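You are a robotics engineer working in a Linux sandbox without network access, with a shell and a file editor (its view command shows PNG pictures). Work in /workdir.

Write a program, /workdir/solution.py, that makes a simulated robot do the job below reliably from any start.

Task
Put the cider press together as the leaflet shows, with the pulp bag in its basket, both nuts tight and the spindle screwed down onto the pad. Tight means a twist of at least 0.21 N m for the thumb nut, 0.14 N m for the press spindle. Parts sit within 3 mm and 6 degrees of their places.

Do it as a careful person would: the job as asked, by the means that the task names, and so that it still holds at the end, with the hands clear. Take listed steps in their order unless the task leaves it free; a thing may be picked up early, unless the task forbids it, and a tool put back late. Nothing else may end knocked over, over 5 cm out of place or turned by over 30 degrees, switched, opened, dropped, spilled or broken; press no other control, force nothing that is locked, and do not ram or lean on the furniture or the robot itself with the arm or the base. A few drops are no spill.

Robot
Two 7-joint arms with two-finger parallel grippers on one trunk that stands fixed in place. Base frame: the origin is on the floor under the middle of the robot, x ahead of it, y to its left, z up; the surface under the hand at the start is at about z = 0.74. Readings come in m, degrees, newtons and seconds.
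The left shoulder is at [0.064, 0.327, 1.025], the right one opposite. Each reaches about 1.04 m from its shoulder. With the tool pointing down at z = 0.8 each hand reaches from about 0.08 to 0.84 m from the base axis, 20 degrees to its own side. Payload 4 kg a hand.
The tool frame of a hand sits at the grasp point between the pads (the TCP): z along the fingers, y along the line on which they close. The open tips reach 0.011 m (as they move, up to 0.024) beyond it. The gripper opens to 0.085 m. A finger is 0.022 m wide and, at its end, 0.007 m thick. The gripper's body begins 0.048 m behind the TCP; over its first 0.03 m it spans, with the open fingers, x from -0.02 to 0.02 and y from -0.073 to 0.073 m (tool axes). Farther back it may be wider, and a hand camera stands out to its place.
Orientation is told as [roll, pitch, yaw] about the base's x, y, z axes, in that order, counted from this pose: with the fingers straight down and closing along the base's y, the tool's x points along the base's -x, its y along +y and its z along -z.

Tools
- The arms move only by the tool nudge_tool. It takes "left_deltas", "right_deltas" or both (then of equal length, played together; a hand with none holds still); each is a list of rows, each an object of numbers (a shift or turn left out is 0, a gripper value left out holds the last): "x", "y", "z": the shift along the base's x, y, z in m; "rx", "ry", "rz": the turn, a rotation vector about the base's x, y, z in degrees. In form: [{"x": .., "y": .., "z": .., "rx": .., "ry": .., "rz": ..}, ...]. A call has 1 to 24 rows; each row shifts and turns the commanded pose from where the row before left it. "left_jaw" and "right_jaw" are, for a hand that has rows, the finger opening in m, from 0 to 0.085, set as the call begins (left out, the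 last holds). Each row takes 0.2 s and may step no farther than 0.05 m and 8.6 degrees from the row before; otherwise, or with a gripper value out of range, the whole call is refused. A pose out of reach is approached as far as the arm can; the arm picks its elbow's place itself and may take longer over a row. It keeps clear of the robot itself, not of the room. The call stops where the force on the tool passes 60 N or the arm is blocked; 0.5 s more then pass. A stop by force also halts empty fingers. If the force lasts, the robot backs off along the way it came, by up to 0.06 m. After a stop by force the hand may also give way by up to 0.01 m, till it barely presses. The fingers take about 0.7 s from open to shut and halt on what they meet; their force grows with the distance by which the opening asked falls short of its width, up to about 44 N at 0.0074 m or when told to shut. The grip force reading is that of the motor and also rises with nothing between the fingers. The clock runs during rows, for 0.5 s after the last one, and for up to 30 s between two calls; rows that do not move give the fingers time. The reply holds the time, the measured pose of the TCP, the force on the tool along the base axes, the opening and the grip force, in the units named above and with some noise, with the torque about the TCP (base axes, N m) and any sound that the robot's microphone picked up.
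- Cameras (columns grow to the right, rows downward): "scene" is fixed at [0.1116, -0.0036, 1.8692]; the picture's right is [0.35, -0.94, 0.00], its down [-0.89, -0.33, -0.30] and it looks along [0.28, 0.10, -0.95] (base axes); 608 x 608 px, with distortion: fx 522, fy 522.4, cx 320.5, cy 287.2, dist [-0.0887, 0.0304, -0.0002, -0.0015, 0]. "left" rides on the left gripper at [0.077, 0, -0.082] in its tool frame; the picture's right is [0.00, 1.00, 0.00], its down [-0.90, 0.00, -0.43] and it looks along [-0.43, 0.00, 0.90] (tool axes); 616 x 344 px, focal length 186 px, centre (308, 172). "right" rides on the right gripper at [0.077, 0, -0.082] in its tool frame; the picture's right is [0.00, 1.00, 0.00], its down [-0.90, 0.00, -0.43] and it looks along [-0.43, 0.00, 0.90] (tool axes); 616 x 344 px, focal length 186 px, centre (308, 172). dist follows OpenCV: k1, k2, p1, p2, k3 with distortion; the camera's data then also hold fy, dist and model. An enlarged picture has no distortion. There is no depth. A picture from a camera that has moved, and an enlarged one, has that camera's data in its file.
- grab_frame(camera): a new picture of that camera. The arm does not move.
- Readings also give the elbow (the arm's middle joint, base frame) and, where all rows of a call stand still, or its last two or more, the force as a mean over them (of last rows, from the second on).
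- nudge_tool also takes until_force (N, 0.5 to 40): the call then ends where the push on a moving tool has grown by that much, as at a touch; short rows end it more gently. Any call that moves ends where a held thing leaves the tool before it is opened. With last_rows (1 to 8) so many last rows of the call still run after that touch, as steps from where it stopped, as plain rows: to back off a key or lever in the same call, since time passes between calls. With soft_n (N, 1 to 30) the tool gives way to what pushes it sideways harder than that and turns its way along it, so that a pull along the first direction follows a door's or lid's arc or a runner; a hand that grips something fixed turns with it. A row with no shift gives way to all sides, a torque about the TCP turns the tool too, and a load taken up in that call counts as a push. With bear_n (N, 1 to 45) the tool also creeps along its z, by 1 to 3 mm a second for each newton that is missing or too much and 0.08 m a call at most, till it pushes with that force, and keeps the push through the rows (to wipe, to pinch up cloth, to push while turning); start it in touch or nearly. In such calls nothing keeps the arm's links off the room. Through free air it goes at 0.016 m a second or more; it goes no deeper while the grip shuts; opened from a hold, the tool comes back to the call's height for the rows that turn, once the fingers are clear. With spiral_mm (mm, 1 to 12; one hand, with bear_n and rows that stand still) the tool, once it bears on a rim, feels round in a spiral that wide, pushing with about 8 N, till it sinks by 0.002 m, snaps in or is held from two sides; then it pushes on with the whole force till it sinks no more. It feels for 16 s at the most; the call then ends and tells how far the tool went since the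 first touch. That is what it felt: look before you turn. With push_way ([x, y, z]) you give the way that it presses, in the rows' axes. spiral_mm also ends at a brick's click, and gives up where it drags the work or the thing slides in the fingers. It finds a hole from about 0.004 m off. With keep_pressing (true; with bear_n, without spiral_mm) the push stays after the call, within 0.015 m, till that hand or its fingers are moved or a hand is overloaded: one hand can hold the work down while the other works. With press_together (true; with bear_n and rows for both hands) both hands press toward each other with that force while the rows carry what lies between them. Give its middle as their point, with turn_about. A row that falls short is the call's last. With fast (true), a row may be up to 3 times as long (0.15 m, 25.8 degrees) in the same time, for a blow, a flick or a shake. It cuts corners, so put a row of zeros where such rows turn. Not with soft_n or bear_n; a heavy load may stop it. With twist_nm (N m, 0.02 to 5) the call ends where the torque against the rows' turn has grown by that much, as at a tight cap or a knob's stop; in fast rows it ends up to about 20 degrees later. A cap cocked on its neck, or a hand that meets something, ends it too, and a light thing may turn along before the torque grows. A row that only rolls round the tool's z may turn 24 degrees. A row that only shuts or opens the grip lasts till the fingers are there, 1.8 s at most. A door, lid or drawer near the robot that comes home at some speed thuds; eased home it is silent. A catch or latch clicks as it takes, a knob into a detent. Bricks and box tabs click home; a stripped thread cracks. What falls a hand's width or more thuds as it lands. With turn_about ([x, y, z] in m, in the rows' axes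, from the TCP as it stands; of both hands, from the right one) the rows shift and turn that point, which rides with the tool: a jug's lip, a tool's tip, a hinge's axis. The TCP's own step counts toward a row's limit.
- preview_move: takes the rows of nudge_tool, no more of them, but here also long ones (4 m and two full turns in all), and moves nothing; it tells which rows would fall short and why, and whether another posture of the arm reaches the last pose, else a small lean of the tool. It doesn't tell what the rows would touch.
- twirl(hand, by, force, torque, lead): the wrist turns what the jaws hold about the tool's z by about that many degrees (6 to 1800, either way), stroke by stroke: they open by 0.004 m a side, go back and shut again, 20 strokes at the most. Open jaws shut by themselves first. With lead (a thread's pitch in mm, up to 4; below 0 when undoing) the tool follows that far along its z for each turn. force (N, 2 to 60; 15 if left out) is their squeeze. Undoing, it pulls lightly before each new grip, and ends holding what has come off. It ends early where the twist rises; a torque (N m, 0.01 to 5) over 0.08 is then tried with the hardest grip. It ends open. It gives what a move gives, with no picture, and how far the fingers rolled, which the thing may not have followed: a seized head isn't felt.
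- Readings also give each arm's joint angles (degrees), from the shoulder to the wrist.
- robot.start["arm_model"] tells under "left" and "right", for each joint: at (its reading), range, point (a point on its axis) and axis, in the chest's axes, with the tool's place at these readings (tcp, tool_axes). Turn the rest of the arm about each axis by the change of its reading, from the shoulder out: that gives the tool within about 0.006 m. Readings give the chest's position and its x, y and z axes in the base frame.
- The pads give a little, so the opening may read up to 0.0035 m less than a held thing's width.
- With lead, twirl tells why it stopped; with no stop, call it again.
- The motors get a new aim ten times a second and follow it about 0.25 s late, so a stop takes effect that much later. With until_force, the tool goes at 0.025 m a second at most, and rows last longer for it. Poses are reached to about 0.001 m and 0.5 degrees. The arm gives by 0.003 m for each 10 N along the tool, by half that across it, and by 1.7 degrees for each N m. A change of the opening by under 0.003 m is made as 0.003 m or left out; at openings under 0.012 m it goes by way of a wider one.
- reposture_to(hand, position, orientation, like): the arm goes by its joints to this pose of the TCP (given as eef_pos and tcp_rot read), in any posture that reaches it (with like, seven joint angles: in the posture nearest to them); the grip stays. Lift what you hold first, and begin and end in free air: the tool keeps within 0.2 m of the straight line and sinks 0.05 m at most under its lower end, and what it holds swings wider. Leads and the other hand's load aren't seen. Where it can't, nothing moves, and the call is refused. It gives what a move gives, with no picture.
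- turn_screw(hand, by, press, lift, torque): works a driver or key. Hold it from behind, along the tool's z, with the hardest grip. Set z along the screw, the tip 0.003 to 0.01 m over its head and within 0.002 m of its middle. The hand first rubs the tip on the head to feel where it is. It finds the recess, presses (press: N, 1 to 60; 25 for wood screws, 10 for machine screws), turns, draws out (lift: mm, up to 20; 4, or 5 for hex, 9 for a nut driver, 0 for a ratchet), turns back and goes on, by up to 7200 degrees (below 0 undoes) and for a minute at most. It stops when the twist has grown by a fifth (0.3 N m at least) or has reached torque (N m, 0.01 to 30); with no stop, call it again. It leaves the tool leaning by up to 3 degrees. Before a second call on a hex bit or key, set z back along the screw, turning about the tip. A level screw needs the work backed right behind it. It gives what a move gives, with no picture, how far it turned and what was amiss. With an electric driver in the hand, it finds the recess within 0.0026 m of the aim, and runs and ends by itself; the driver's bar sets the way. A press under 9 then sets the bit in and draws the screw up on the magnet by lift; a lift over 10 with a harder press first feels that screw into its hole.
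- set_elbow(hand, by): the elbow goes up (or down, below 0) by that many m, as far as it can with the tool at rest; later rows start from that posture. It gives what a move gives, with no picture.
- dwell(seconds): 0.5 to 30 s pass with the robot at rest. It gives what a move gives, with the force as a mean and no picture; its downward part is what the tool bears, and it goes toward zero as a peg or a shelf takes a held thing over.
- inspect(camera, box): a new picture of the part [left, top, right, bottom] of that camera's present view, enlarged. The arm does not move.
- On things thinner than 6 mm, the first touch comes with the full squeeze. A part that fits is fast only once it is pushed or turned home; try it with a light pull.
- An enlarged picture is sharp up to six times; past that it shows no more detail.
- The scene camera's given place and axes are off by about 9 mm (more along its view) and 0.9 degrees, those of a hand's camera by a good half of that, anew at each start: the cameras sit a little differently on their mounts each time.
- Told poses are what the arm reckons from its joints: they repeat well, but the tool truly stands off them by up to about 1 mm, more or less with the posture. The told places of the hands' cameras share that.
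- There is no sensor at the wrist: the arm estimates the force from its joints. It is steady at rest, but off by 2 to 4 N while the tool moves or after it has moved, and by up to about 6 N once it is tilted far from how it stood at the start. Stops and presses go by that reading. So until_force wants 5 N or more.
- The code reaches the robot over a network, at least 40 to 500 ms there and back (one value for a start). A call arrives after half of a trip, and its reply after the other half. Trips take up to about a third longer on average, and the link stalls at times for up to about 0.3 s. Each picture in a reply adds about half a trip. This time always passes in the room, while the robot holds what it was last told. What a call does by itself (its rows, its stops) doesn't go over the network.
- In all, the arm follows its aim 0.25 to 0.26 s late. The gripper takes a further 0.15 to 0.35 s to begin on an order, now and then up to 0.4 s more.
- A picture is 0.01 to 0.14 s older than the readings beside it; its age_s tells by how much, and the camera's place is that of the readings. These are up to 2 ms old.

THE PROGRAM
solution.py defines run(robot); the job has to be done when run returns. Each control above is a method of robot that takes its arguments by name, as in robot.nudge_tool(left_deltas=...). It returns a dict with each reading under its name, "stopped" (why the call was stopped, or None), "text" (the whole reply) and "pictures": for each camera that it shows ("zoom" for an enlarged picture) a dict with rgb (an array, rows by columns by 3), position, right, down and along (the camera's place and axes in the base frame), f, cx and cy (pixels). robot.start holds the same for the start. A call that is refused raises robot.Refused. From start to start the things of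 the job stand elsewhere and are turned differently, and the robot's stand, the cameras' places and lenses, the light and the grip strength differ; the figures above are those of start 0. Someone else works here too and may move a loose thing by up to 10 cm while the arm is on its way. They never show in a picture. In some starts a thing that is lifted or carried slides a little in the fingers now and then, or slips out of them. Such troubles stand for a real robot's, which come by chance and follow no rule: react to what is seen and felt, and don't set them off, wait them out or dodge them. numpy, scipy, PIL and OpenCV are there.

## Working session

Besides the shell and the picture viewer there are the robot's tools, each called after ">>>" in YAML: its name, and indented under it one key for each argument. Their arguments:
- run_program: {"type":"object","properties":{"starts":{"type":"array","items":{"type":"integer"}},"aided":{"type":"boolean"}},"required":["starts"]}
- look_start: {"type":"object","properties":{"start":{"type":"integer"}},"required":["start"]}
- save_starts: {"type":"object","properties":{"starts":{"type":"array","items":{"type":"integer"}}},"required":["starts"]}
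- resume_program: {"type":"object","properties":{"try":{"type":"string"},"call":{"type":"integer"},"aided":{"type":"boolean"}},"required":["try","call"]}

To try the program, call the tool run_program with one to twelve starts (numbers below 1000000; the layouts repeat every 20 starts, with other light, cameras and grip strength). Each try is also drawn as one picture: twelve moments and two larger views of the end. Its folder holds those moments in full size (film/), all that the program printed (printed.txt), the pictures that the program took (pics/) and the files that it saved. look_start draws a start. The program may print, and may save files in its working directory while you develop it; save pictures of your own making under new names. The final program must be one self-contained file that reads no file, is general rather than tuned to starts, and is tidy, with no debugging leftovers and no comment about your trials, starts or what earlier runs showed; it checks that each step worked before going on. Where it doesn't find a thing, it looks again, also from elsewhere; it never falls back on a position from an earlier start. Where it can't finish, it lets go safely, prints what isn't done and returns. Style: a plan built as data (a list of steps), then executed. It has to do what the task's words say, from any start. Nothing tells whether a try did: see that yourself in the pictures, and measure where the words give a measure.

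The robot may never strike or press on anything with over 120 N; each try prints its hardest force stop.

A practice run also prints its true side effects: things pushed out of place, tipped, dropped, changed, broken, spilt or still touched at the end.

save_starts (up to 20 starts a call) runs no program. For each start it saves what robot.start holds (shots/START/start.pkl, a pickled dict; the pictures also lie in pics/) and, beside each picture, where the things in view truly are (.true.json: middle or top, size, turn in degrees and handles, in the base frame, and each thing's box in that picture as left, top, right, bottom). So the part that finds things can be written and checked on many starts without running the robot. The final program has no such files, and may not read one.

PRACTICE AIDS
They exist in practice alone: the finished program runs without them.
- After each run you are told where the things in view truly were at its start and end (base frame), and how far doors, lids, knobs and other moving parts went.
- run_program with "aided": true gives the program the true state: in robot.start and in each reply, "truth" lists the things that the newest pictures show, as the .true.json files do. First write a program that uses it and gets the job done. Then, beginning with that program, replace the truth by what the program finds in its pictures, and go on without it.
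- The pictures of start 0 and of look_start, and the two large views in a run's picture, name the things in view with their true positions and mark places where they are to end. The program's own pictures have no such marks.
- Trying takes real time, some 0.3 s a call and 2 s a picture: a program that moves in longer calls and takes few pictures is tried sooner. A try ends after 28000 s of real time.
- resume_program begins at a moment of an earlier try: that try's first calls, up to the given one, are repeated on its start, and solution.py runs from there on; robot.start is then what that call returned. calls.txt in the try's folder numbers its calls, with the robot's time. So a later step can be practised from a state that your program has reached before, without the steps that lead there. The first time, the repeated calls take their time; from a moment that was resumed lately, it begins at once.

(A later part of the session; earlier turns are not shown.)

```bash
cd /workdir && cat src/c_view.py src/d_find.py
```

```text
# ---------------------------------------------------------------- pictures

MOUNT = frame([0.077, 0, -0.081], unit(np.array([[0, 1, 0], [-0.9026, 0, -0.4304], [-0.4304, 0, 0.9026]])).T)
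FOCAL, FULL_VIEW = 185.5, np.array([616, 344])


class View:
    """A picture of a hand camera; `mount` is that camera's shared correction."""

    def __init__(self, picture, mount, opening, load=()):
        self.rgb = picture["rgb"]
        self.f, self.centre = picture["f"], np.array([picture["cx"], picture["cy"]]) - 0.5
        axes = np.array([picture["right"], picture["down"], picture["along"]]).T
        self.told = frame(picture["position"], Rotation.from_matrix(axes).as_matrix())
        self.tool = self.told @ inverse(MOUNT)
        self.mount, self.opening = mount, opening
        self.hand = [(fingers(round(opening, 3)), self.tool)] + [(shape, self.tool @ hold) for shape, hold in load]
        self.size = np.array(self.rgb.shape[1::-1])
        light = np.log(cv2.GaussianBlur(self.rgb.astype(np.float32), (0, 0), 0.9) + 14)
        grey = light.mean(2, keepdims=True)
        channels = np.concatenate([grey, 1.6 * (light - grey)], 2)
        self.channels = channels - np.median(channels[grey[..., 0] >= np.median(grey)], 0)
        self.slopes = [[cv2.Sobel(channels, cv2.CV_32F, dx, 1 - dx, ksize=3, scale=1 / 8) for dx in (1, 0)]]
        self.grain = float(np.median(np.linalg.norm(self.slopes[0][0][::3, ::3], axis=2)))

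    @property
    def pose(self):
        return self.told @ self.mount

    def shared_with(self, other):
        """This view with only the edges that another has too: those of what rides with the hand."""
        view = copy.copy(self)
        view.slopes = self.slopes + other.slopes
        return view

    def free(self, solids, z):
        """A mask of the pixels at which neither the hand nor these solids hide a level."""
        mask = np.ones(self.rgb.shape[:2], np.uint8)
        triangles = np.concatenate([apply(pose, shape.triangles) for shape, pose in [*self.hand, *solids]])
        pixels, depth = self.project(triangles[triangles[..., 2].min(1) > z])
        for corners in pixels[(depth > 0.005).all(1)]:
            cv2.fillConvexPoly(mask, np.rint(corners).astype(np.int32), 0)
        return mask

    def project(self, points):
        """Pixels and depths of points."""
        local = apply(inverse(self.pose), points)
        depth = local[..., 2]
        return local[..., :2] / depth.clip(1e-3)[..., None] * self.f + self.centre, depth

    def on_level(self, pixels, z):
        """Where the rays of pixels meet a level plane."""
        pixels = np.asarray(pixels, float)
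        rays = np.concatenate([(pixels - self.centre) / self.f, np.ones_like(pixels[..., :1])], -1)
        rays = rays @ self.pose[:3, :3].T
        return self.pose[:3, 3] + rays * ((z - self.pose[2, 3]) / rays[..., 2].clip(None, -1e-3))[..., None]

    def inside(self, pixels, margin=3):
        return ((pixels >= margin) & (pixels <= self.size - 1 - margin)).all(-1)

    def contrast(self, pixels, normals, steps):
        """Strength of the picture's edges across the normals, at steps (px) along them."""
        tangents = normals[:, ::-1] * [1, -1]
        rows = [np.float32((pixels + side * tangents)[:, None] + normals[:, None] * steps[None, :, None])
                for side in (-1.5, 0, 1.5)]
        totals = [sum(cv2.remap(slopes[axis], where, None, cv2.INTER_LINEAR) * normals[:, None, None, axis]
                      for where in rows for axis in (0, 1)) for slopes in self.slopes]
        return np.linalg.norm(totals, axis=3).min(0) / 3

    def hidden(self, points, triangles):
        """Which points lie behind one of the triangles."""
        camera = self.pose[:3, 3]
        a, b, c = (triangles[:, k] - camera for k in range(3))
        volume = (np.cross(a, b) * c).sum(1)
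        pixels, depth = self.project(triangles)
        off = ((pixels < 0).all(1) | (pixels > self.size).all(1)).any(1) & (depth > 0).all(1)
        keep = (volume < -1e-13) & ~off & (depth > 0).any(1)
        a, b, c, volume = a[keep], b[keep], c[keep], volume[keep, None]
        rays = (points - camera).astype(np.float32)
        u, v, w = (rays @ (np.cross(p, q) / volume).T.astype(np.float32) for p, q in ((b, c), (c, a), (a, b)))
        beyond = 1 + 0.0008 / np.linalg.norm(rays, axis=1, keepdims=True)
        return ((u >= 0) & (v >= 0) & (w >= 0) & (u + v + w > beyond)).any(1)

    def outline(self, shape, pose, blockers=(), most=500):
        """Points on the shape's edges that this picture shows, and their directions (shape's frame)."""
        camera = apply(inverse(pose), self.pose[:3, 3])
        facing = np.einsum("eki,ei->ek", shape.normals, camera - shape.ends.mean(1)) > 0
        ends = shape.ends[(shape.crease & facing.any(1)) | (facing[:, 0] != facing[:, 1])]
        pixels, depth = self.project(apply(pose, ends))
        lengths = np.linalg.norm(np.diff(pixels.clip(-200, self.size + 200), axis=1)[:, 0], axis=1)
        lengths *= (depth > 0.02).all(1)
        if lengths.sum() < 10:
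            return np.zeros((0, 3)), np.zeros((0, 3))
        total = np.cumsum(lengths)
        marks = np.arange(1.0, total[-1], max(2.0, total[-1] / (2 * most)))
        index = np.searchsorted(total, marks)
        along = ends[index, 1] - ends[index, 0]
        points = ends[index, 1] - along * ((total[index] - marks) / lengths[index])[:, None]
        seen = self.inside(self.project(apply(pose, points))[0])
        points, along = points[seen], along[seen]
        solids = [(shape, pose), *blockers]
        if shape.behind_fingers:
            solids += [(s, p) for s, p in self.hand if s is not shape]
        seen = ~self.hidden(apply(pose, points), np.concatenate([apply(p, s.triangles) for s, p in solids]))
        return points[seen], unit(along[seen])


class Trace:
    """The edges that a picture has across a shape's outline."""

    def __init__(self, view, outline, pose, axes, reach):
        points, along = apply(pose, outline[0]), outline[1] @ pose[:3, :3].T
        camera = view.pose
        self.pixels, depth = view.project(points)
        normals = unit(view.project(points + 1e-4 * along)[0] - self.pixels)[:, ::-1] * [1, -1]
        local = apply(inverse(camera), points)
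        pull = np.c_[normals, -(normals * local[:, :2]).sum(1) / depth] * (view.f / depth)[:, None]
        world = pull @ camera[:3, :3].T
        self.by_pose = np.c_[world @ axes[:3, :3] / 1000, np.radians(np.cross(points - axes[:3, 3], world) @ axes[:3, :3])]
        self.by_mount = -np.c_[pull / 1000, np.radians(np.cross(local, pull))]
        self.steps = np.arange(-reach - 1, reach + 2.0)
        strength = view.contrast(self.pixels, normals, self.steps)
        left, middle, right = strength[:, :-2], strength[:, 1:-1], strength[:, 2:]
        floor = 0.008 + 2.5 * view.grain
        self.peaks = ((middle > left) & (middle >= right)) * middle ** 2 / (middle ** 2 + floor ** 2)
        self.places = self.steps[1:-1] + (0.5 * (right - left) / (2 * middle - left - right).clip(1e-9)).clip(-0.5, 0.5)

    def nearest(self, width):
        """Offset of the likeliest edge at each point, and how well it matches."""
        match = self.peaks * np.exp(-0.5 * (self.places / width) ** 2)
        rows, best = np.arange(len(match)), match.argmax(1)
        return self.places[rows, best], match[rows, best]

    def votes(self, moves, width):
        """How well the edges match after each of these small moves."""
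        span = self.peaks.shape[1]
        offsets = np.arange(span) - span // 2
        spread = np.zeros_like(self.peaks)
        for shift in range(-math.ceil(2 * width), math.ceil(2 * width) + 1):
            gap = np.roll(self.places, shift, 1) - offsets
            spread = np.maximum(spread, np.roll(self.peaks, shift, 1) * np.exp(-0.5 * (gap / width) ** 2))
        index = np.rint(self.by_pose @ moves.T).astype(int).clip(-(span // 2), span // 2) + span // 2
        return np.take_along_axis(spread, index, 1).sum(0)


def nudged(pose, axes, move):
    """The pose after a shift (mm) along these axes and a turn (degrees) about them."""
    return axes @ frame(move[:3] / 1000, turn(move[3:])) @ inverse(axes) @ pose


def sweep(shape, pose, views, span, axes=None, blockers=()):
    """The pose within the span (mm, degrees) whose outline lies on most edges."""
    span = np.array(span, float)
    axes = frame(pose[:3, 3]) if axes is None else axes
    for _ in range(2):
        outlines = [(v, v.outline(shape, pose, blockers, 250)) for v in views]
        outlines = [(v, o) for v, o in outlines if len(o[0])]
        if not outlines:
            break
        rates = np.abs(np.concatenate([Trace(v, o, pose, axes, 1).by_pose for v, o in outlines]))
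        rates = np.percentile(rates, 85, axis=0)
        width = 1.5
        while np.prod(2 * np.ceil(span * rates / width) + 1) > 6000:
            width *= 1.15
        counts = np.ceil(span * rates / width).astype(int)
        grids = [np.linspace(-s, s, 2 * n + 1) if n else [0.0] for s, n in zip(span, counts)]
        moves = np.stack(np.meshgrid(*grids), -1).reshape(-1, 6)
        reach = math.ceil(np.linalg.norm(span * rates) + 2 * width)
        votes = sum(Trace(v, o, pose, axes, reach).votes(moves, 0.8 * width) for v, o in outlines)
        pose = nudged(pose, axes, moves[votes.argmax()])
        span = np.minimum(span, np.maximum(0.3 * span, 2 * span / counts.clip(1)))
    return pose


def fit(shape, pose, views, doubt, axes=None, blockers=(), pad_views=(), widths=(4, 3, 2, 1.5, 1.2, 1.2)):
    """Lay a shape's outline on the pictures' edges; gives its pose and the share of the outline that matches.

    doubt holds how far each shift (mm) and turn (degrees) is expected to be off. With pictures of the
    finger pads the views' common mount is corrected as well.
    """
    doubt = np.r_[doubt, np.array([3, 3, 3, 0.5, 0.5, 0.5]) * bool(pad_views)]
    axes = frame(pose[:3, 3]) if axes is None else axes
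    pads = [(v, v.outline(pads_shape(v.opening), v.tool)) for v in pad_views]
    gone, share = np.zeros(12), 0.0
    for count, width in enumerate(widths):
        if count % 3 == 0:
            outlines = [(v, v.outline(shape, pose, blockers)) for v in views]
        traces = [Trace(v, o, pose, axes, math.ceil(3 * width)) for v, o in outlines if len(o[0])]
        if sum(len(t.pixels) for t in traces) < 12:
            return pose, 0.0
        for view, outline in pads:
            traces.append(Trace(view, outline, view.tool, axes, math.ceil(3 * width)))
            traces[-1].by_pose *= 0
        offsets, matches = np.concatenate([t.nearest(width) for t in traces], 1)
        rates = np.concatenate([np.c_[t.by_pose, t.by_mount] for t in traces]) * doubt
        weighted = rates.T * (matches / (4 * width ** 2))
        step = np.linalg.solve(weighted @ rates + np.eye(12), weighted @ offsets - gone)
        gone += step
        pose, share = nudged(pose, axes, (step * doubt)[:6]), float(matches.mean())
        if pad_views:
            views[0].mount[:] = views[0].mount @ nudged(np.eye(4), np.eye(4), (step * doubt)[6:])
    return pose, share


def mount_by_pads(view):
    """Shift the camera's mount so that the finger pads are seen where they are."""
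    shape = pads_shape(view.opening)
    for span in (15, 4):
        axes = frame(apply(view.tool, [0, 0, 0]), view.pose[:3, :3])
        seen = sweep(shape, view.tool, [view], (span, span, 1.3 * span, 0, 0, 0), axes)
        view.mount[:3, 3] -= (seen[:3, 3] - view.tool[:3, 3]) @ view.told[:3, :3]


def mount_by_turns(views, poses):
    """Turn the camera's mount about the TCP so that a thing's poses, as seen from several sides, agree; gives that pose."""
    rates, places = [], []
    for view, pose in zip(views, poses):
        ray = pose[:3, 3] + 0.05 * UP - view.pose[:3, 3]
        moves = np.radians(np.cross(view.tool[:3, :3].T[:2], pose[:3, 3] + 0.05 * UP - view.tool[:3, 3]))
        rates.append(np.c_[np.eye(2), -(moves - np.outer(moves[:, 2] / ray[2], ray))[:, :2].T])
        places.append(pose[:2, 3])
    rates = np.concatenate([*rates, np.eye(4)[2:] * 0.0005])
    x, y, *tilt = np.linalg.lstsq(rates, np.concatenate([*places, [0, 0]]), rcond=None)[0]
    views[0].mount[:] = inverse(MOUNT) @ frame(rotation=turn([*tilt, 0])) @ MOUNT @ views[0].mount
    return frame([x, y, TABLE], poses[0][:3, :3])
# ---------------------------------------------------------------- finding things

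class Grid:
    """A plan of a piece of the table; rows run along x, columns along y."""

    def __init__(self, low, high, cell):
        self.low, self.cell = np.array(low, float), cell
        self.size = tuple(np.rint((np.array(high) - self.low) / cell).astype(int) + 1)

    def points(self, z):
        x, y = np.indices(self.size) * self.cell + self.low[:, None, None]
        return np.stack([x, y, np.full(self.size, z)], -1)

    def relief(self, solids):
        """The greatest height of these posed shapes over each cell; 0 where there is none."""
        heights = np.zeros(self.size, np.float32)
        triangles = np.concatenate([apply(pose, shape.triangles) for shape, pose in solids])
        corners = np.rint((triangles[..., :2] - self.low)[..., ::-1] / self.cell * 16).astype(np.int32)
        tops = triangles[..., 2].max(1)
        for k in np.argsort(tops):
            cv2.fillConvexPoly(heights, corners[k], float(tops[k]), shift=4)
        return heights

    def read(self, plan, points):
        index = np.rint((points[..., :2] - self.low) / self.cell).astype(int).clip(0, np.array(self.size) - 1)
        return plan[index[..., 0], index[..., 1]]


def grown(plan, cells):
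    return cv2.dilate(plan, cv2.getStructuringElement(cv2.MORPH_ELLIPSE, (2 * cells + 1,) * 2))


def likeness(channels, paint):
    """How much each pixel looks like this paint."""
    grey, red, green, blue = np.moveaxis(channels, -1, 0)
    a, b = (red - (green + blue) / 2) / 1.6, 0.866 * (green - blue) / 1.6
    saturation = np.hypot(a, b)
    if paint is None:
        return np.exp(-(saturation / 0.3) ** 2) * (-grey / 1.5).clip(0, 1)
    hue, spread, least = paint
    return np.exp(-(wrap(np.degrees(np.arctan2(b, a)) - hue) / spread) ** 4) * (2 * saturation / least - 1).clip(0, 1)


def grain_of(plan, floor):
    """The direction of the edges in a plan, as two layers that are near 0 where there are none."""
    dx, dy = (cv2.Sobel(plan, cv2.CV_32F, d, 1 - d, scale=1 / 8).reshape(*plan.shape[:2], -1) for d in (1, 0))
    strength = (dx ** 2 + dy ** 2).sum(2) + floor ** 2
    return np.stack([(dx ** 2 - dy ** 2).sum(2) / strength, (2 * dx * dy).sum(2) / strength], -1)


def plan_of(views, grid, z, paint, solids):
    """Paint and edges of what the views show on a level, averaged over the views."""
    points = grid.points(z)
    total, count = np.zeros((*grid.size, 3), np.float32), np.zeros(grid.size, np.float32)
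    for view in views:
        pixels, depth = view.project(points)
        seen = view.inside(pixels, 4) & (depth > 0.02)
        seen &= cv2.remap(view.free(solids, z), pixels.astype(np.float32), None, cv2.INTER_NEAREST) > 0
        plan = cv2.remap(view.channels, pixels.astype(np.float32), None, cv2.INTER_LINEAR)
        weight = seen * (view.pose[2, 3] - z) ** 2 / ((points - view.pose[:3, 3]) ** 2).sum(2)
        total += np.dstack([likeness(plan, paint), grain_of(plan, 0.1)]) * weight[..., None]
        count += weight
    return total / count.clip(0.05)[..., None]


@functools.lru_cache(None)
def stencils(kind, rest, cell):
    """The level on which a kind is sought, and for each turn its pose and the stencil of its paint and edges."""
    mark = Shape(box((0, 5), (-210, 210), (0, 4))) if kind is LEAFLET else kind.shape
    radius = np.linalg.norm(apply(kind.rests[rest], mark.triangles)[..., :2], axis=2).max()
    half = (math.ceil(radius / cell) + 5) * cell
    fine = Grid((-half - cell / 3,) * 2, (half + cell / 3,) * 2, cell / 3)
    period = 360 if rest else kind.period
    yaws = np.linspace(0, period, math.ceil(math.radians(period) * radius / 0.012) or 1, endpoint=False)
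    found, level = [], 0.0
    for yaw in yaws[np.abs(wrap(yaws)) < 40] if kind is LEAFLET else yaws:
        pose = frame(yaw=yaw) @ kind.rests[rest]
        heights = fine.relief([(mark, pose)])
        level = float(np.median(heights[heights > 0]))
        inside, steps = (cv2.resize(np.float32(layer), None, fx=1 / 3, fy=1 / 3, interpolation=cv2.INTER_AREA)
                         for layer in (fine.relief([(kind.painted or mark, pose)]) > 0,
                                       (heights > 0) + ((heights - level) / 0.01).clip(0, 1)))
        around = grown(inside, 4) - grown(inside, 1)
        edges = grain_of(steps, 0.25)
        sharp = edges - 0.7 * cv2.GaussianBlur(edges, (0, 0), 2)
        found.append((pose, np.dstack([inside / inside.sum() - around / around.sum(), sharp / (sharp * edges).sum()])))
    return TABLE + level, found


def guesses(kind, views, grid, solids, most):
    """The poses on the table at which the views look most like this kind, best first."""
    found = []
    taken = grown(grid.relief(solids), 1) > TABLE + 0.002 if solids else np.zeros(grid.size, bool)
    if kind is LEAFLET:
        taken |= grid.points(0)[..., 0] < 0.55
    for rest in range(len(kind.rests)):
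        level, turns = stencils(kind, rest, grid.cell)
        plan = plan_of(views, grid, level, kind.paint, solids) * ~taken[..., None]
        scores = np.array([cv2.filter2D(plan[..., k], -1, stencil[..., k], borderType=cv2.BORDER_CONSTANT)
                           for _, stencil in turns for k in range(3)]).reshape(len(turns), 3, *grid.size)
        scores = np.tensordot(np.float32(kind.cues)[[0, 1, 1]], scores, (0, 1))
        best = scores.max(0) * ~taken
        for _ in range(most):
            cell = np.unravel_index(best.argmax(), grid.size)
            place = np.r_[grid.low + np.array(cell) * grid.cell, TABLE]
            found.append((float(best[cell]), frame(place) @ turns[scores[:, cell[0], cell[1]].argmax()][0]))
            cv2.circle(best, (int(cell[1]), int(cell[0])), round((0.07 if kind in (LEAFLET, APPLE) else 0.025) / grid.cell), 0, -1)
    return sorted(found, key=lambda guess: -guess[0])


def upright(pose):
    return pose[2, 2] > 0.9


def refine(kind, pose, views, blockers, span=8):
    """Correct a resting thing's pose; gives it and the share of its outline that matches."""
    spin = {0: 0, 45: 1}.get(kind.period, 0.5)
    axes = frame(apply(pose, kind.shape.corners().mean(0) * UP))
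    pose = sweep(kind.shape, pose, views, (span, 40 if kind is LEAFLET else span, 0, 0, 0, span * spin), axes, blockers)
    if upright(pose):
        return fit(kind.shape, pose, views, (3, 3, 0, 0, 0, 4 * spin), axes, blockers)
    axes = frame(axes[:3, 3], pose[:3, :3])
    return fit(kind.shape, pose, views, (2, 2, 2, 3, 3, 8), axes, blockers, widths=(4, 3, 3, 2, 2, 1.5, 1.2, 1.2))


@dataclasses.dataclass(eq=False)
class Thing:
    kind: Kind
    pose: np.ndarray
    on: "Thing" = None                  # what it stands in or on, if not the table
    held: bool = False
    fitted: bool = False


class Room:
    """Heights of what the hands must stay above, with three widths of margin."""
    grid = Grid((0, -0.85), (1.1, 0.85), 0.002)

    def __init__(self, solids, fence):
        self.tight = np.full(self.grid.size, TABLE + 0.19, np.float32)
        if solids:
            self.tight = self.grid.relief(solids).clip(TABLE)
        self.tight[:, round((fence - self.grid.low[1]) / self.grid.cell):] = TABLE + 0.3
        self.near = grown(self.tight, 2)
        self.wide = cv2.dilate(self.tight, np.ones((19, 19)))
        self.vast = cv2.dilate(self.tight, np.ones((61, 61)))

    def gap(self, plan, poses, points):
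        """The least height over a plan of these points, carried to these poses."""
        poses = np.array(poses)
        points = points @ poses[:, :3, :3].transpose(0, 2, 1) + poses[:, None, :3, 3]
        return float((points[..., 2] - self.grid.read(plan, points)).min())

    def above(self, pose, points):
        """The pose, raised till these points are well clear."""
        return raised(pose, max(0.0, 0.012 - self.gap(self.wide, [pose], points)))


class Scene:
    """What is known of the things on the table."""
    area = Grid((0.15, -0.7), (0.95, 0.75), 0.003)

    def __init__(self):
        self.things, self.rooms = [], {}
        self.fence = 0.64               # the hands go no farther to the left, where there is a wall

    def of(self, kind):
        return [thing for thing in self.things if thing.kind is kind]

    def solids(self, *but):
        return [(t.kind.shape, t.pose) for t in self.things if not t.held and t not in but]

    def room(self, *but):
        solids = self.solids(*but) if self.of(LEAFLET) else []
        key = b"".join(pose.round(3).tobytes() for _, pose in solids)
        if key not in self.rooms:
            self.rooms = dict(list(self.rooms.items())[-3:]) | {key: Room(solids, self.fence)}
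        return self.rooms[key]

    def move(self, thing, pose):
        """Put a thing elsewhere, with all that it carries."""
        for other in self.things:
            if other.on is thing:
                self.move(other, pose @ inverse(thing.pose) @ other.pose)
        thing.pose = pose

    def carried_by(self, thing):
        return [t for other in self.things if other.on is thing for t in (other, *self.carried_by(other))]

    def search(self, kind, views, grid=area, but=(), expected=None):
        """The likeliest pose of a thing of this kind, or None."""
        blockers = self.solids(*but)
        found = [] if expected is None else [(1.0, expected)]
        found += [g for g in guesses(kind, views, grid, blockers, 8 if kind is LEAFLET else 3) if g[0] > 0.45]
        if kind is APPLE:
            return found[0][1] if found else None
        best, merit = None, 0.12
        for score, pose in found:
            pose, share = refine(kind, pose, views, blockers)
            if score * share ** 2 > merit:
                best, merit = pose, score * share ** 2
        return best

    def add(self, kind, views):
        """Look for one more thing of this kind."""
        pose = self.search(kind, views)
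        if pose is None:
            return False
        thing = Thing(kind, pose)
        self.things.append(thing)
        self.fence = max(self.fence, pose[1, 3] + 0.12 * bool(kind.grips))
        if kind is RACK:
            self.things += [Thing(STAVE, pose @ slot, thing) for slot in RACK_SLOTS]
        return True
```

```bash
cd /workdir && cat src/e_arm.py
```

```text
# ---------------------------------------------------------------- arms

class Setback(Exception):
    """A step did not go as it should; it may be tried again."""


class Dropped(Setback):
    def __init__(self, thing):
        super().__init__(f"the {thing.kind.name} slipped out of the fingers")
        self.thing = thing


class Missing(Setback):
    def __init__(self, thing):
        super().__init__(f"the {thing.kind.name} is not where it was")
        self.thing = thing


RISES = sorted(itertools.product(np.arange(0, 0.3, 0.035), repeat=2), key=lambda pair: sum(pair) + max(pair))


def tool_pose(position, yaw, pitch=0.0):
    """The tool pointing down, its fingers swung away from its camera by pitch, then turned by yaw."""
    return frame(position, turn([0, -pitch, 0]) @ TOOL_DOWN, yaw)


def spin_of(start, goal):
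    """The turn about the vertical from one pose to another."""
    change = Rotation.from_matrix(goal[:3, :3] @ start[:3, :3].T).as_quat()
    return wrap(2 * math.degrees(math.atan2(change[2], change[3])))


def between(start, goal, laps=0, step=0.04, angle=8.0):
    """Poses from start to goal on a straight line, with so many extra turns about the vertical."""
    spin = spin_of(start, goal) + 360 * laps
    swing = rotvec(turn([0, 0, -spin]) @ goal[:3, :3] @ start[:3, :3].T)
    shift = goal[:3, 3] - start[:3, 3]
    count = max(1, math.ceil(np.linalg.norm(shift) / step), math.ceil(math.hypot(spin, *swing) / angle))
    return [frame(start[:3, 3] + shift * s, turn(swing * s) @ start[:3, :3], spin * s)
            for s in np.arange(1, count + 1) / count]


class Linkage:
    """The joints of one arm."""

    def __init__(self, model, chest):
        self.zero, self.limits = np.array(model["at"]), np.array(model["range"])
        self.points = apply(chest, model["point"])
        self.axes = unit(np.array(model["axis"]) @ chest[:3, :3].T)
        self.tool = chest @ frame(model["tcp"], Rotation.from_matrix(np.array(model["tool_axes"]).T).as_matrix())

    def forward(self, joints):
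        """Tool pose, and the joints' points and axes."""
        chain, points, axes = np.eye(4), [], []
        for point, axis, spin in zip(self.points, self.axes, turn(self.axes * (joints - self.zero)[:, None])):
            points.append(apply(chain, point))
            axes.append(chain[:3, :3] @ axis)
            chain = chain @ frame(point - spin @ point, spin)
        return chain @ self.tool, np.array(points), np.array(axes)

    def solve(self, goal, joints, swivel=None, rounds=12):
        """Joints near the given ones that reach the goal, or None; swivel sets the third joint."""
        joints = np.array(joints, float)
        for _ in range(rounds):
            pose, points, axes = self.forward(joints)
            error = np.r_[goal[:3, 3] - pose[:3, 3], 0.3 * np.radians(rotvec(goal[:3, :3] @ pose[:3, :3].T))]
            jacobian = np.r_[np.cross(axes, pose[:3, 3] - points).T, 0.3 * axes.T]
            if swivel is not None:
                error = np.r_[error, 0.1 * math.radians(swivel - joints[2])]
                jacobian = np.r_[jacobian, 0.1 * np.eye(7)[2:3]]
            if np.linalg.norm(error) < 1e-3:
                return joints
            change = jacobian.T @ np.linalg.solve(jacobian @ jacobian.T + 1e-4 * np.eye(len(error)), error)
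            joints += np.degrees(change * min(1.0, 0.5 / np.abs(change).max()))
        return None

    def solve_along(self, path, joints):
        for pose in path:
            joints = None if joints is None else self.solve(pose, joints)
        return joints

    def follow(self, path, joints, room):
        """The joints after a path and their least margin to a limit on it; None if the arm cannot go there."""
        margin = 360.0
        for pose in path[(len(path) - 1) % 3::3]:
            joints = self.solve(pose, joints)
            if joints is None:
                return None
            margin = min(margin, (joints - self.limits[:, 0]).min(), (self.limits[:, 1] - joints).min())
            points = self.forward(joints)[1]
            forearm = np.linspace(points[3], points[5], 6)
            if margin < 2 or room.gap(room.vast, [np.eye(4)], forearm) < 0.06:
                return None
        return joints, float(margin)


class Arm:
    """One arm with its hand and camera."""

    def __init__(self, robot, side, scene):
        self.robot, self.side, self.scene = robot, side, scene
        self.sign = 1 if side == "left" else -1
        start = robot.start
        chest = frame(start["chest position"], np.array(start["chest axes"]).T)
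        self.linkage = Linkage(start["arm_model"][side], chest)
        self.shoulder = self.linkage.points[1]
        self.home = tool_pose([0.42, 0.45 * self.sign, 1.08], 90 * self.sign)
        self.home_joints = self.linkage.solve(self.home, [-35, 12, -25, 88, 5, 80, 100], -25, 60)
        self.mount = np.eye(4)
        self.offset = start[side + "_eef_pos"] - View(start["pictures"][side], self.mount, 0.085).tool[:3, 3]
        self.held, self.hold, self.grip, self.held_width = None, None, None, 0.0
        self.note(start)
        self.aim = self.pose

    def note(self, reply):
        """Take in the readings of a reply."""
        def reading(name):
            return np.array(reply[f"{self.side}_{name}"])
        rotation = Rotation.from_euler("xyz", reading("tcp_rot"), degrees=True).as_matrix() @ TOOL_DOWN
        self.pose = frame(reading("eef_pos") - self.offset, rotation)
        self.joints, self.opening = reading("joint angles"), float(reading("gripper_width"))
        self.force, self.torque = reading("ft_force"), reading("wrist_torque")
        self.reply = reply
        if self.held:
            self.held.pose = self.pose @ self.hold
            if self.opening < self.held_width - 0.004:
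                lost, self.held = self.held, None
                lost.held = False
                self.aim = self.pose
                raise Dropped(lost)

    def error(self, goal):
        """The shift (m) and the turn (degrees) that are missing to a pose."""
        return goal[:3, 3] - self.pose[:3, 3], rotvec(goal[:3, :3] @ self.pose[:3, :3].T)

    def play(self, path, opening=None, **options):
        """Run along these poses; False if the arm was stopped or fell short."""
        if opening is not None:
            options[self.side + "_jaw"] = float(opening)
        for first in range(0, len(path), 24):
            rows = []
            for pose in path[first:first + 24]:
                step = np.r_[pose[:3, 3] - self.aim[:3, 3], rotvec(pose[:3, :3] @ self.aim[:3, :3].T)]
                rows.append(dict(zip(("x", "y", "z", "rx", "ry", "rz"), step.tolist())))
                self.aim = pose
            self.note(self.robot.nudge_tool(**{self.side + "_deltas": rows}, **options))
            shift, spin = self.error(self.aim)
            if self.reply["stopped"] or np.linalg.norm(shift) > 0.012 or np.linalg.norm(spin) > 4:
                self.aim = self.pose
                return False
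        return True

    def glide(self, goal, opening=None, step=0.02):
        """Go straight to a pose through free air."""
        if not self.play(between(self.aim, goal, step=step), opening):
            raise Setback(f"the {self.side} arm was held up")

    def settle(self, goal):
        """Take out what is left of the error to a pose."""
        for count in range(4):
            shift, spin = self.error(goal)
            slack = 1 + count / 3
            if np.linalg.norm(shift * [1, 1, 0.4]) < 0.0004 * slack and np.linalg.norm(spin) < 0.35 * slack:
                return
            self.glide(frame(self.aim[:3, 3] + 0.8 * shift, turn(0.8 * spin) @ self.aim[:3, :3]))

    def feel(self, goal, force=8, step=0.004, **options):
        """Go straight toward a pose until something is touched; True if something was."""
        return not self.play(between(self.aim, goal, step=step), until_force=force, **options)

    def jaws(self, opening):
        self.play([self.aim], opening)

    def dots(self, opening):
        """Points on the hand and on what it holds."""
        load = [apply(self.hold, self.held.kind.dots)] if self.held else []
        return np.concatenate([*hand_dots(round(opening, 3)), *load])

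    def route(self, goal, opening=None, start=None):
        """A path to a pose, up, across and down, as low as is safe, with the joints at its end; or None."""
        start, joints = start or (self.aim, self.joints)
        room = self.scene.room()
        dots = self.dots(max(self.opening, opening or 0))

        first, last = room.above(start, dots), room.above(goal, dots)
        wrist = joints[6] - self.sign * (spin_of(start, goal) - wrap(self.bearing(goal) - self.bearing(start)))
        for laps in (n for n in (0, 1, -1) if abs(wrist - 360 * self.sign * n) < 200):
            tried = 0
            for up, down in RISES:
                over = raised(first, up), raised(last, down)
                across = between(*over, laps)
                if room.gap(room.wide, across, dots) < 0.01:
                    continue
                path = (between(start, over[0], step=0.025) * bool(over[0][2, 3] > start[2, 3]) + across
                        + between(over[1], goal, step=0.025) * bool(over[1][2, 3] > goal[2, 3]))
                end = self.linkage.follow(path, joints, room)
                if end:
                    return path, *end
                tried += 1
                if tried == 3:
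                    break
        return None

    def wrist_at(self, pose):
        """About where the last joint stands at a pose."""
        spin = spin_of(self.home, pose) - wrap(self.bearing(pose) - self.bearing(self.home))
        return wrap(self.home_joints[6] - self.sign * spin)

    def reaches(self, path):
        """Whether the arm can follow these poses in its usual posture, with room to spare."""
        laps = round((self.home_joints[6] - self.wrist_at(path[0])) * self.sign / 360 - spin_of(self.home, path[0]) / 360)
        room = self.scene.room()
        found = self.linkage.solve_along(between(self.home, path[0], laps, 0.15, 30), self.home_joints)
        found = found is not None and self.linkage.follow([p for p in path for _ in range(3)], found, room)
        return bool(found) and found[1] > 4

    def bearing(self, pose):
        """The direction from the shoulder to a pose."""
        return math.degrees(math.atan2(*(pose[:3, 3] - self.shoulder)[1::-1]))

    def travel(self, goal, opening=None):
        """Go to a pose, clear of the things on the table."""
        found = self.route(goal, opening)
        if found is None:
            raise Setback(f"the {self.side} arm finds no way")
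        if not self.play(found[0], opening):
            raise Setback(f"the {self.side} arm was held up")

    def rise(self, least=0.0):
        """Lift the hand straight up, clear of what is round it."""
        self.play(between(self.aim, self.above(raised(self.aim, least)), step=0.015))
        if np.linalg.norm(self.error(self.aim)[0]) > 0.0013:
            self.aim = self.pose

    def above(self, pose, opening=None):
        return self.scene.room().above(pose, self.dots(self.opening if opening is None else opening))

    def go_home(self):
        """Go aside, and into the usual posture."""
        found = self.route(self.home)
        if found:
            self.play(found[0])
        else:
            self.play(between(self.aim, at_height(self.aim, max(self.aim[2, 3], self.home[2, 3])), step=0.025))
        if np.abs(self.joints - self.home_joints).max() > 12:
            angles = Rotation.from_matrix(self.home[:3, :3] @ TOOL_DOWN).as_euler("xyz", degrees=True)
            self.note(self.robot.reposture_to(hand=self.side, position=(self.home[:3, 3] + self.offset).tolist(),
                                              orientation=angles.tolist(), like=self.home_joints.tolist()))
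            self.aim = self.pose

    def window_on(self, points, tool=None):
        """The part of the camera's view that holds these points."""
        local = apply(inverse((self.pose if tool is None else tool) @ MOUNT @ self.mount), points)
        pixels = (local[:, :2] / local[:, 2:].clip(0.01) * FOCAL + FULL_VIEW / 2).clip(0, FULL_VIEW)
        half = FULL_VIEW / 2 * ((np.ptp(pixels, axis=0) + 20) / FULL_VIEW).max().clip(1 / 5, 1)
        middle = ((pixels.min(0) + pixels.max(0)) / 2).clip(half, FULL_VIEW - half)
        return [*(middle - half), *(middle + half)]

    def picture(self, window=(0, 0, *FULL_VIEW)):
        """A picture of a part of the camera's view."""
        reply = self.robot.inspect(camera=self.side, box=[round(edge) for edge in window])
        load = [(self.held.kind.shape, self.hold)] if self.held else []
        return View(reply["pictures"]["zoom"], self.mount, self.opening, load)

    def face(self, point, distance, yaw, pitches=(0, 12, -12, 24, -24, 36, -36)):
        """Bring the camera to look at a point; False if it cannot get there."""
        for pitch in pitches:
            pose = tool_pose([0, 0, 0], yaw, pitch)
            pose = shifted(pose, point - apply(pose @ MOUNT, turn([12, 0, 0]) @ UP * distance))
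            room = self.scene.room()
            if room.gap(room.wide, [pose], self.dots(0.085)) > 0.01 and self.route(pose, 0.085):
                self.travel(pose, None if self.held else 0.085)
                return True
        return False
```

```bash
cd /workdir && cat src/f_work.py src/g_plan.py
```

```text
# ---------------------------------------------------------------- the work

@dataclasses.dataclass
class Place:
    """Where a thing is to be set down."""
    on: Thing
    seat: np.ndarray                    # its pose there, in the frame of what it goes on
    lead: float                         # how far above that the two first meet
    lean: float                         # how far the hand may lean there
    turns: list
    slack: float = 0.012                # how far above its seat it may be let go

    def pose(self):
        return self.on.pose @ self.seat if self.on else self.seat


@dataclasses.dataclass
class Grasp:
    arm: Arm
    grip: Grip
    tool: np.ndarray
    place: Place


class Job:
    def __init__(self, robot):
        self.scene = Scene()
        self.arms = [Arm(robot, side, self.scene) for side in ("left", "right")]
        self.views = []

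    # ------------------------------------------------------------ looking

    def scan(self, arm, x=0.48, yaw=90):
        """Pictures of this arm's half of the table."""
        views = []
        for y in (0.47, 0.26, 0.04):
            pose = tool_pose([0, 0, 0], arm.sign * yaw, -12)
            pose = shifted(pose, [x, arm.sign * y, 1.14] - apply(pose @ MOUNT, [0, 0, 0]))
            if arm.route(pose, 0.085):
                arm.travel(pose, 0.085)
                views.append(arm.picture((90, 0, 526, 244)))
        return views

    def calibrate(self, arm, views):
        """Find how the camera sits on the hand, from the finger pads and from views round the base."""
        arm.jaws(0.06)
        pads = [arm.picture((180, 165, 436, 308))]
        mount_by_pads(pads[0])
        base = self.scene.search(BASE, views)
        if base is None:
            raise Setback("the press base is not to be seen")
        middle, round_views = apply(base, [0, 0, 0.05]), []
        for yaw in (30, 130, 215, 300):
            if arm.face(middle, 0.33, arm.bearing(base) + arm.sign * yaw):
                round_views.append(arm.picture(arm.window_on(apply(base, BASE.shape.corners() * [0.9, 0.9, 0.6]))))
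        arm.jaws(0.085)
        pads.append(arm.picture((160, 160, 456, 325)))
        seen = [refine(BASE, base, [view], (), 12)[0] for view in round_views]
        base = mount_by_turns(round_views, seen)
        fit(BASE.shape, base, round_views + views[-1:], (3, 3, 1, 0, 0, 1), pad_views=pads, widths=(4, 3, 3, 2, 2, 1.5, 1.2, 1.2, 1.2))

    def survey(self):
        """Calibrate the cameras and find all that is on the table."""
        for arm in self.arms:
            arm.go_home()
        for arm in self.arms:
            views = self.scan(arm)
            self.calibrate(arm, views)
            self.views += views
            arm.go_home()
        for kind, count in INVENTORY:
            while len(self.scene.of(kind)) < count and self.scene.add(kind, self.views):
                pass
        self.outline = cv2.convexHull(np.float32([t.pose[:2, 3] for t in self.scene.things if t.kind is not APPLE]))

    def locate(self, thing, views):
        """Find a thing in these views, near where it was."""
        scene = self.scene
        if thing.on:
            self.locate(thing.on, views)
            pose, share = refine(thing.kind, thing.pose, views, scene.solids(thing), 3)
            pose = pose if share > 0.3 else None
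        else:
            grid = Grid(thing.pose[:2, 3] - 0.27, thing.pose[:2, 3] + 0.27, 0.003)
            pose = scene.search(thing.kind, views, grid, [thing, *scene.carried_by(thing)], thing.pose)
        if pose is None:
            raise Missing(thing)
        scene.move(thing, pose)

    def check_hold(self, arm, view):
        """See how the thing sits in the fingers."""
        kind, pose = arm.held.kind, view.tool @ arm.hold
        axes = view.tool @ frame([0, 0, reach_of_tips(arm.opening) - arm.grip.depth / 2000])
        found = fit(kind.shape, pose, [view], (1.5, 0.5, 1.5, 1, 1.5, 0.5), axes)
        slid = sweep(kind.shape, pose, [view], (8, 0, 8, 0, 8, 0), axes)
        slid = fit(kind.shape, slid, [view], (1.5, 0.5, 1.5, 1, 1.5, 0.5), axes)
        arm.hold = inverse(view.tool) @ (slid if slid[1] > 1.08 * found[1] else found)[0]

    # ------------------------------------------------------------ choosing

    def landings(self, arm, place, hold, opening):
        """Tool poses that bring a thing to its place, best first."""
        room = self.scene.room()
        tools = [place.pose() @ spin @ inverse(hold) for spin in place.turns]
        tools = [t for t in tools if t[2, 2] < 0 and lean_of(t) <= place.lean]
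        for tool in sorted(tools, key=lambda t: abs(arm.wrist_at(t) - 20)):
            if (room.gap(room.near, [tool], hand_dots(opening)[1]) > 0.004
                    and arm.reaches([raised(tool, place.lead + 0.06), tool])):
                yield tool

    def grasp_for(self, arm, thing, place, near=None):
        """The best way for this arm to take a thing and bring it to a place, or None."""
        kind, options = thing.kind, []
        turns, grips = (kind.turns(), kind.grips) if upright(thing.pose) else ([np.eye(4)], kind.lying_grips)
        for (rank, grip), spin, flip in itertools.product(enumerate(grips), turns, (0, 180)):
            point = apply(thing.pose @ spin, np.array(grip.point) / 1000)
            across = (thing.pose @ spin)[:3, :3] @ grip.across
            depth = min(grip.depth / 1000, point[2] - TABLE - 0.0015)
            for order, pitch in enumerate(grip.pitches):
                tool = tool_pose(point, math.degrees(math.atan2(-across[0], across[1])) + flip, pitch)
                along = (depth - 0.011 * abs(math.sin(math.radians(pitch)))) / math.cos(math.radians(pitch))
                tool = tool @ frame([0, 0, along - reach_of_tips(grip.width / 1000)])
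                cost = 60 * ((order + 1) // 2) + 10 * rank + abs(arm.wrist_at(tool) - 20)
                if near is not None:
                    cost = np.linalg.norm(rotvec(tool[:3, :3] @ near[:3, :3].T)) + 1000 * apart(tool, near)
                options.append((cost, len(options), grip, tool))
        room = self.scene.room(thing, *([thing.on] if thing.on else []))
        for _, _, grip, tool in sorted(options):
            ends, rest = hand_dots(grip.opening / 1000)
            if room.gap(room.tight, [tool], ends) < 0.0005 or room.gap(room.near, [tool], rest) < 0.004:
                continue
            if next(self.landings(arm, place, inverse(tool) @ thing.pose, grip.opening / 1000), None) is None:
                continue
            if arm.reaches([raised(tool, 0.06), tool]):
                return Grasp(arm, grip, tool, place)
        return None

    def choose(self, thing, place):
        """A grasp that brings a thing to its place, or else a stage nearer to it."""
        arms = sorted(self.arms, key=lambda arm: np.linalg.norm(arm.shoulder - thing.pose[:3, 3]))
        for stage in itertools.chain([place], self.fixtures(thing), self.spots(thing, place, arms[0])):
            for arm in arms[:1 + (abs(thing.pose[1, 3]) < 0.2)]:
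                grasp = self.grasp_for(arm, thing, stage)
                if grasp:
                    return grasp
        raise Setback(f"there is no way to take the {thing.kind.name}")

    def fixtures(self, thing):
        """Places in the rack where a lying thing can be stood up."""
        if thing.kind is SPINDLE and not upright(thing.pose):
            for rack in self.scene.of(RACK):
                yield Place(rack, raised(RACK_HOLE, 0.004), 0.017, 60, [frame(yaw=yaw) for yaw in range(0, 360, 15)])

    def spots(self, thing, place, arm):
        """Free places on the table from which a thing could be taken better."""
        room = self.scene.room(thing)
        free = cv2.distanceTransform(np.uint8(room.tight < TABLE + 0.002), cv2.DIST_L2, 3) * room.grid.cell
        points = room.grid.points(TABLE)[::10, ::10].reshape(-1, 3)
        points = points[[cv2.pointPolygonTest(self.outline, tuple(p[:2]), False) > 0 for p in points]]
        merit = room.grid.read(free, points).clip(0, 0.13) - 0.3 * np.abs(
            np.linalg.norm(points[:, :2] - arm.shoulder[:2], axis=1) - 0.42) - 0.05 * np.abs(points[:, 1] - thing.pose[1, 3])
        middle = apply(thing.pose, thing.kind.shape.corners().mean(0) * UP) * [1, 1, 0]
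        radius = np.linalg.norm((apply(thing.pose, thing.kind.dots) - middle)[:, :2], axis=1).max()
        merit -= room.grid.read(free, points) < radius + 0.02
        for _ in range(3):
            point = points[merit.argmax()]
            if merit.max() < -0.5:
                return
            merit -= np.linalg.norm(points - point, axis=1) < 0.1
            for yaw in (0, 30, -30, 60, -60, 90, -90, 120, -120, 150, -150, 180):
                pose = frame(point * [1, 1, 0], yaw=yaw) @ frame(-middle) @ thing.pose
                there, thing.held = Thing(thing.kind, pose), True
                better = any(self.grasp_for(arm, there, stage) for stage in (place, *self.fixtures(there)))
                thing.held = False
                if better:
                    yield Place(None, pose, 0.0, 60, [np.eye(4)])

    # ------------------------------------------------------------ handling

    def take(self, thing, place):
        """Pick a thing up; gives the grasp, which tells where it goes."""
        grasp = self.choose(thing, place)
        for _ in range(4):
            arm, opening, before = grasp.arm, grasp.grip.opening / 1000, thing.pose
            for other in self.arms:
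                if other is not arm and apart(other.aim, other.home) > 0.01:
                    other.go_home()
            if upright(thing.pose):
                arm.travel(arm.above(raised(grasp.tool, grasp.grip.depth / 1000 + 0.04), opening), opening)
                self.locate(thing, [arm.picture()])
            else:
                self.locate(thing, self.look_round(arm, thing))
            if apart(before, thing.pose) < 0.012:
                grasp = self.grasp_for(arm, thing, grasp.place, grasp.tool)
                if grasp:
                    break
            grasp = self.choose(thing, place)
        else:
            raise Setback(f"the {thing.kind.name} does not keep still")
        self.close_on(thing, grasp)
        return grasp

    def look_round(self, arm, thing, distance=0.24):
        """Pictures of a thing from two sides."""
        middle, views = apply(thing.pose, thing.kind.shape.corners().mean(0)), []
        for yaw in (120, 230, 180, 60, 300):
            if len(views) < 2 and arm.face(middle, distance, arm.bearing(thing.pose) + arm.sign * yaw):
                square = middle + np.array([(-1, -1, 0), (-1, 1, 0), (1, -1, 0), (1, 1, 0)]) * 0.09
                views.append(arm.picture(arm.window_on(square)))
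        return views

    def close_on(self, thing, grasp):
        arm, grip, tool = grasp.arm, grasp.grip, grasp.tool
        mouth = raised(tool, grip.depth / 1000 + 0.008)
        if apart(arm.aim, tool) > 0.015 or np.linalg.norm(arm.error(tool)[1]) > 6:
            arm.travel(arm.above(mouth, grip.opening / 1000), grip.opening / 1000)
        arm.glide(at_height(tool, arm.aim[2, 3]), grip.opening / 1000)
        touched = arm.feel(mouth, step=0.005) or arm.feel(tool)
        if touched and arm.pose[2, 3] - tool[2, 3] > 0.0025:
            arm.rise(0.02)
            raise Setback(f"the fingers met something on their way to the {thing.kind.name}")
        arm.settle(raised(tool, 0.001 * touched))
        arm.jaws(0.0)
        if abs(arm.opening + 0.001 - grip.width / 1000) > 0.004:
            arm.jaws(grip.opening / 1000)
            arm.rise(0.02)
            raise Setback(f"the fingers missed the {thing.kind.name}")
        hold = inverse(arm.pose) @ thing.pose
        hold[1, 3] -= apply(inverse(arm.pose) @ tool, [0, 0, 0])[1]
        arm.held, arm.hold, arm.grip, arm.held_width = thing, hold, grip, arm.opening
        thing.held, thing.on = True, None
        arm.rise(0.03)

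    def line_up(self, arm, place, near=None):
        """Hold the thing over its place and look at both; gives the tool's pose for the seat."""
        thing = arm.held

        def landing(near):
            if near is not None:
                tools = [place.pose() @ spin @ inverse(arm.hold) for spin in place.turns]
                return min(tools, key=lambda t: np.linalg.norm(rotvec(t[:3, :3] @ near[:3, :3].T)))
            for tool in self.landings(arm, place, arm.hold, arm.grip.opening / 1000):
                if arm.route(arm.above(raised(tool, place.lead + 0.015))):
                    return tool
            raise Setback(f"the {thing.kind.name} cannot be brought to its place like this")
        tool = landing(near)
        over = raised(tool, place.lead + 0.015)
        stands = [arm.above(over @ frame(offset)) for offset in thing.kind.stands]
        points = [apply(pose, thing.kind.shape.corners()) for pose in (stands[-1] @ arm.hold, place.pose())]
        if place.on and place.on.kind is not RACK:
            points.append(apply(place.on.pose, place.on.kind.shape.corners() * [0.9, 0.9, 1]))
        window, views = arm.window_on(np.concatenate(points), stands[-1]), []
        for stand in stands:
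            arm.travel(stand)
            views.append(arm.picture(window))
        self.check_hold(arm, views[1].shared_with(views[0]))
        if place.on:
            pose, share = refine(place.on.kind, place.on.pose, views, self.scene.solids(place.on), 5)
            if share < 0.35:
                raise Missing(place.on)
            self.scene.move(place.on, pose)
        return landing(tool)

    def lower(self, arm, place, tool, search):
        """Bring the held thing down to its seat; True if it got there."""
        arm.glide(at_height(tool, arm.aim[2, 3]))
        mouth = raised(tool, place.lead + 0.005)
        if not arm.feel(mouth, step=0.005):
            arm.settle(mouth)
            arm.feel(raised(arm.aim, -place.lead - 0.011), force=10, step=0.0025)
        slack = place.slack
        if search and 0 < arm.pose[2, 3] - tool[2, 3] - slack < place.lead + 0.003:
            arm.play([arm.aim] * 2, bear_n=10, spiral_mm=3, push_way=[0, 0, -1])
            arm.aim = arm.pose
        return arm.pose[2, 3] - tool[2, 3] < slack

    def let_go(self, arm, on=None):
        thing, arm.held = arm.held, None
        thing.held, thing.on = False, on
        arm.jaws(arm.grip.opening / 1000)
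        if lean_of(arm.aim) > 30:
            arm.glide(shifted(arm.aim, -0.04 * unit(arm.aim[:3, 2] * [1, 1, 0.3])), step=0.01)
        arm.rise(arm.grip.depth / 1000 + 0.035)

    def put(self, arm, place):
        """Set the held thing down at a place."""
        thing, tool = arm.held, None
        for attempt in range(3):
            tool = self.line_up(arm, place, tool)
            if self.lower(arm, place, tool, attempt > 0):
                self.let_go(arm, place.on)
                return
            arm.rise(0.01)
        raise Setback(f"the {thing.kind.name} does not go into its place")

    def fetch(self, thing, place):
        """Get a thing into a hand in such a way that it can go to its place; gives that arm."""
        for _ in range(4):
            grasp = self.take(thing, place)
            if grasp.place is place:
                return grasp.arm
            self.put(grasp.arm, grasp.place)
        raise Setback(f"the {thing.kind.name} cannot be taken the right way")

    def fit_part(self, step):
        thing = next(t for t in self.scene.of(step.kind) if not t.fitted)
        place = Place(self.scene.of(step.on)[0], step.seat, step.lead, step.lean, step.kind.turns(), step.slack)
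        arm = self.fetch(thing, place)
        self.put(arm, place)
        self.confirm(arm, thing, place)
        thing.fitted = True

    def confirm(self, arm, thing, place):
        """See that a thing sits where it belongs."""
        view = arm.picture(arm.window_on(apply(thing.pose, thing.kind.shape.corners() * 1.2)))
        seat = min((place.pose() @ spin for spin in place.turns),
                   key=lambda pose: np.linalg.norm(pose[:3, :3] - thing.pose[:3, :3]))
        pose, share = refine(thing.kind, seat, [view], self.scene.solids(thing), 4)
        self.scene.move(thing, pose)
        self.last = (seat, pose, share)
# ---------------------------------------------------------------- the plan

@dataclasses.dataclass
class Step:
    text: str
    action: callable
    kind: Kind
    on: Kind
    seat: np.ndarray                    # the part's pose in the frame of what it goes on
    lead: float                         # how far above that the two first meet
    slack: float = 0.0035               # how far above its seat it may be let go
    lean: float = 17                    # how far the hand may lean there


INVENTORY = [(BASE, 1), (LEAFLET, 1), (RACK, 1), (BEAM, 1), (RING, 1), (HOOP, 1), (PLATE, 1), (BAG, 1), (APPLE, 5),
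             (NUT, 2), (PAD, 1), (SPINDLE, 1)]
PLAN = [
    Step("set the pocket ring round the boss", Job.fit_part, RING, BASE, frame([0, 0, 0.036]), 0.006),
    *[Step(f"stand stave {k + 1} in its pocket", Job.fit_part, STAVE, RING,
           frame(yaw=22.5 + 45 * k) @ frame([0.054, 0, 0.004], yaw=90), 0.02) for k in range(8)],
    Step("set the top hoop on the staves", Job.fit_part, HOOP, RING, frame([0, 0, 0.078]), 0.018, slack=0.009),
    Step("put the pulp bag in the basket", Job.fit_part, BAG, BASE, frame([0, 0, 0.042]), 0.09),
    Step("lay the pressing plate on the bag", Job.fit_part, PLATE, BASE, frame([0, 0, 0.108]), 0.03),
    Step("set the pressure pad on the plate", Job.fit_part, PAD, PLATE, frame([0, 0, 0.024]), 0.007),
    Step("lay the cross beam over the studs", Job.fit_part, BEAM, BASE, frame([0, 0, 0.156]), 0.025),
]
```

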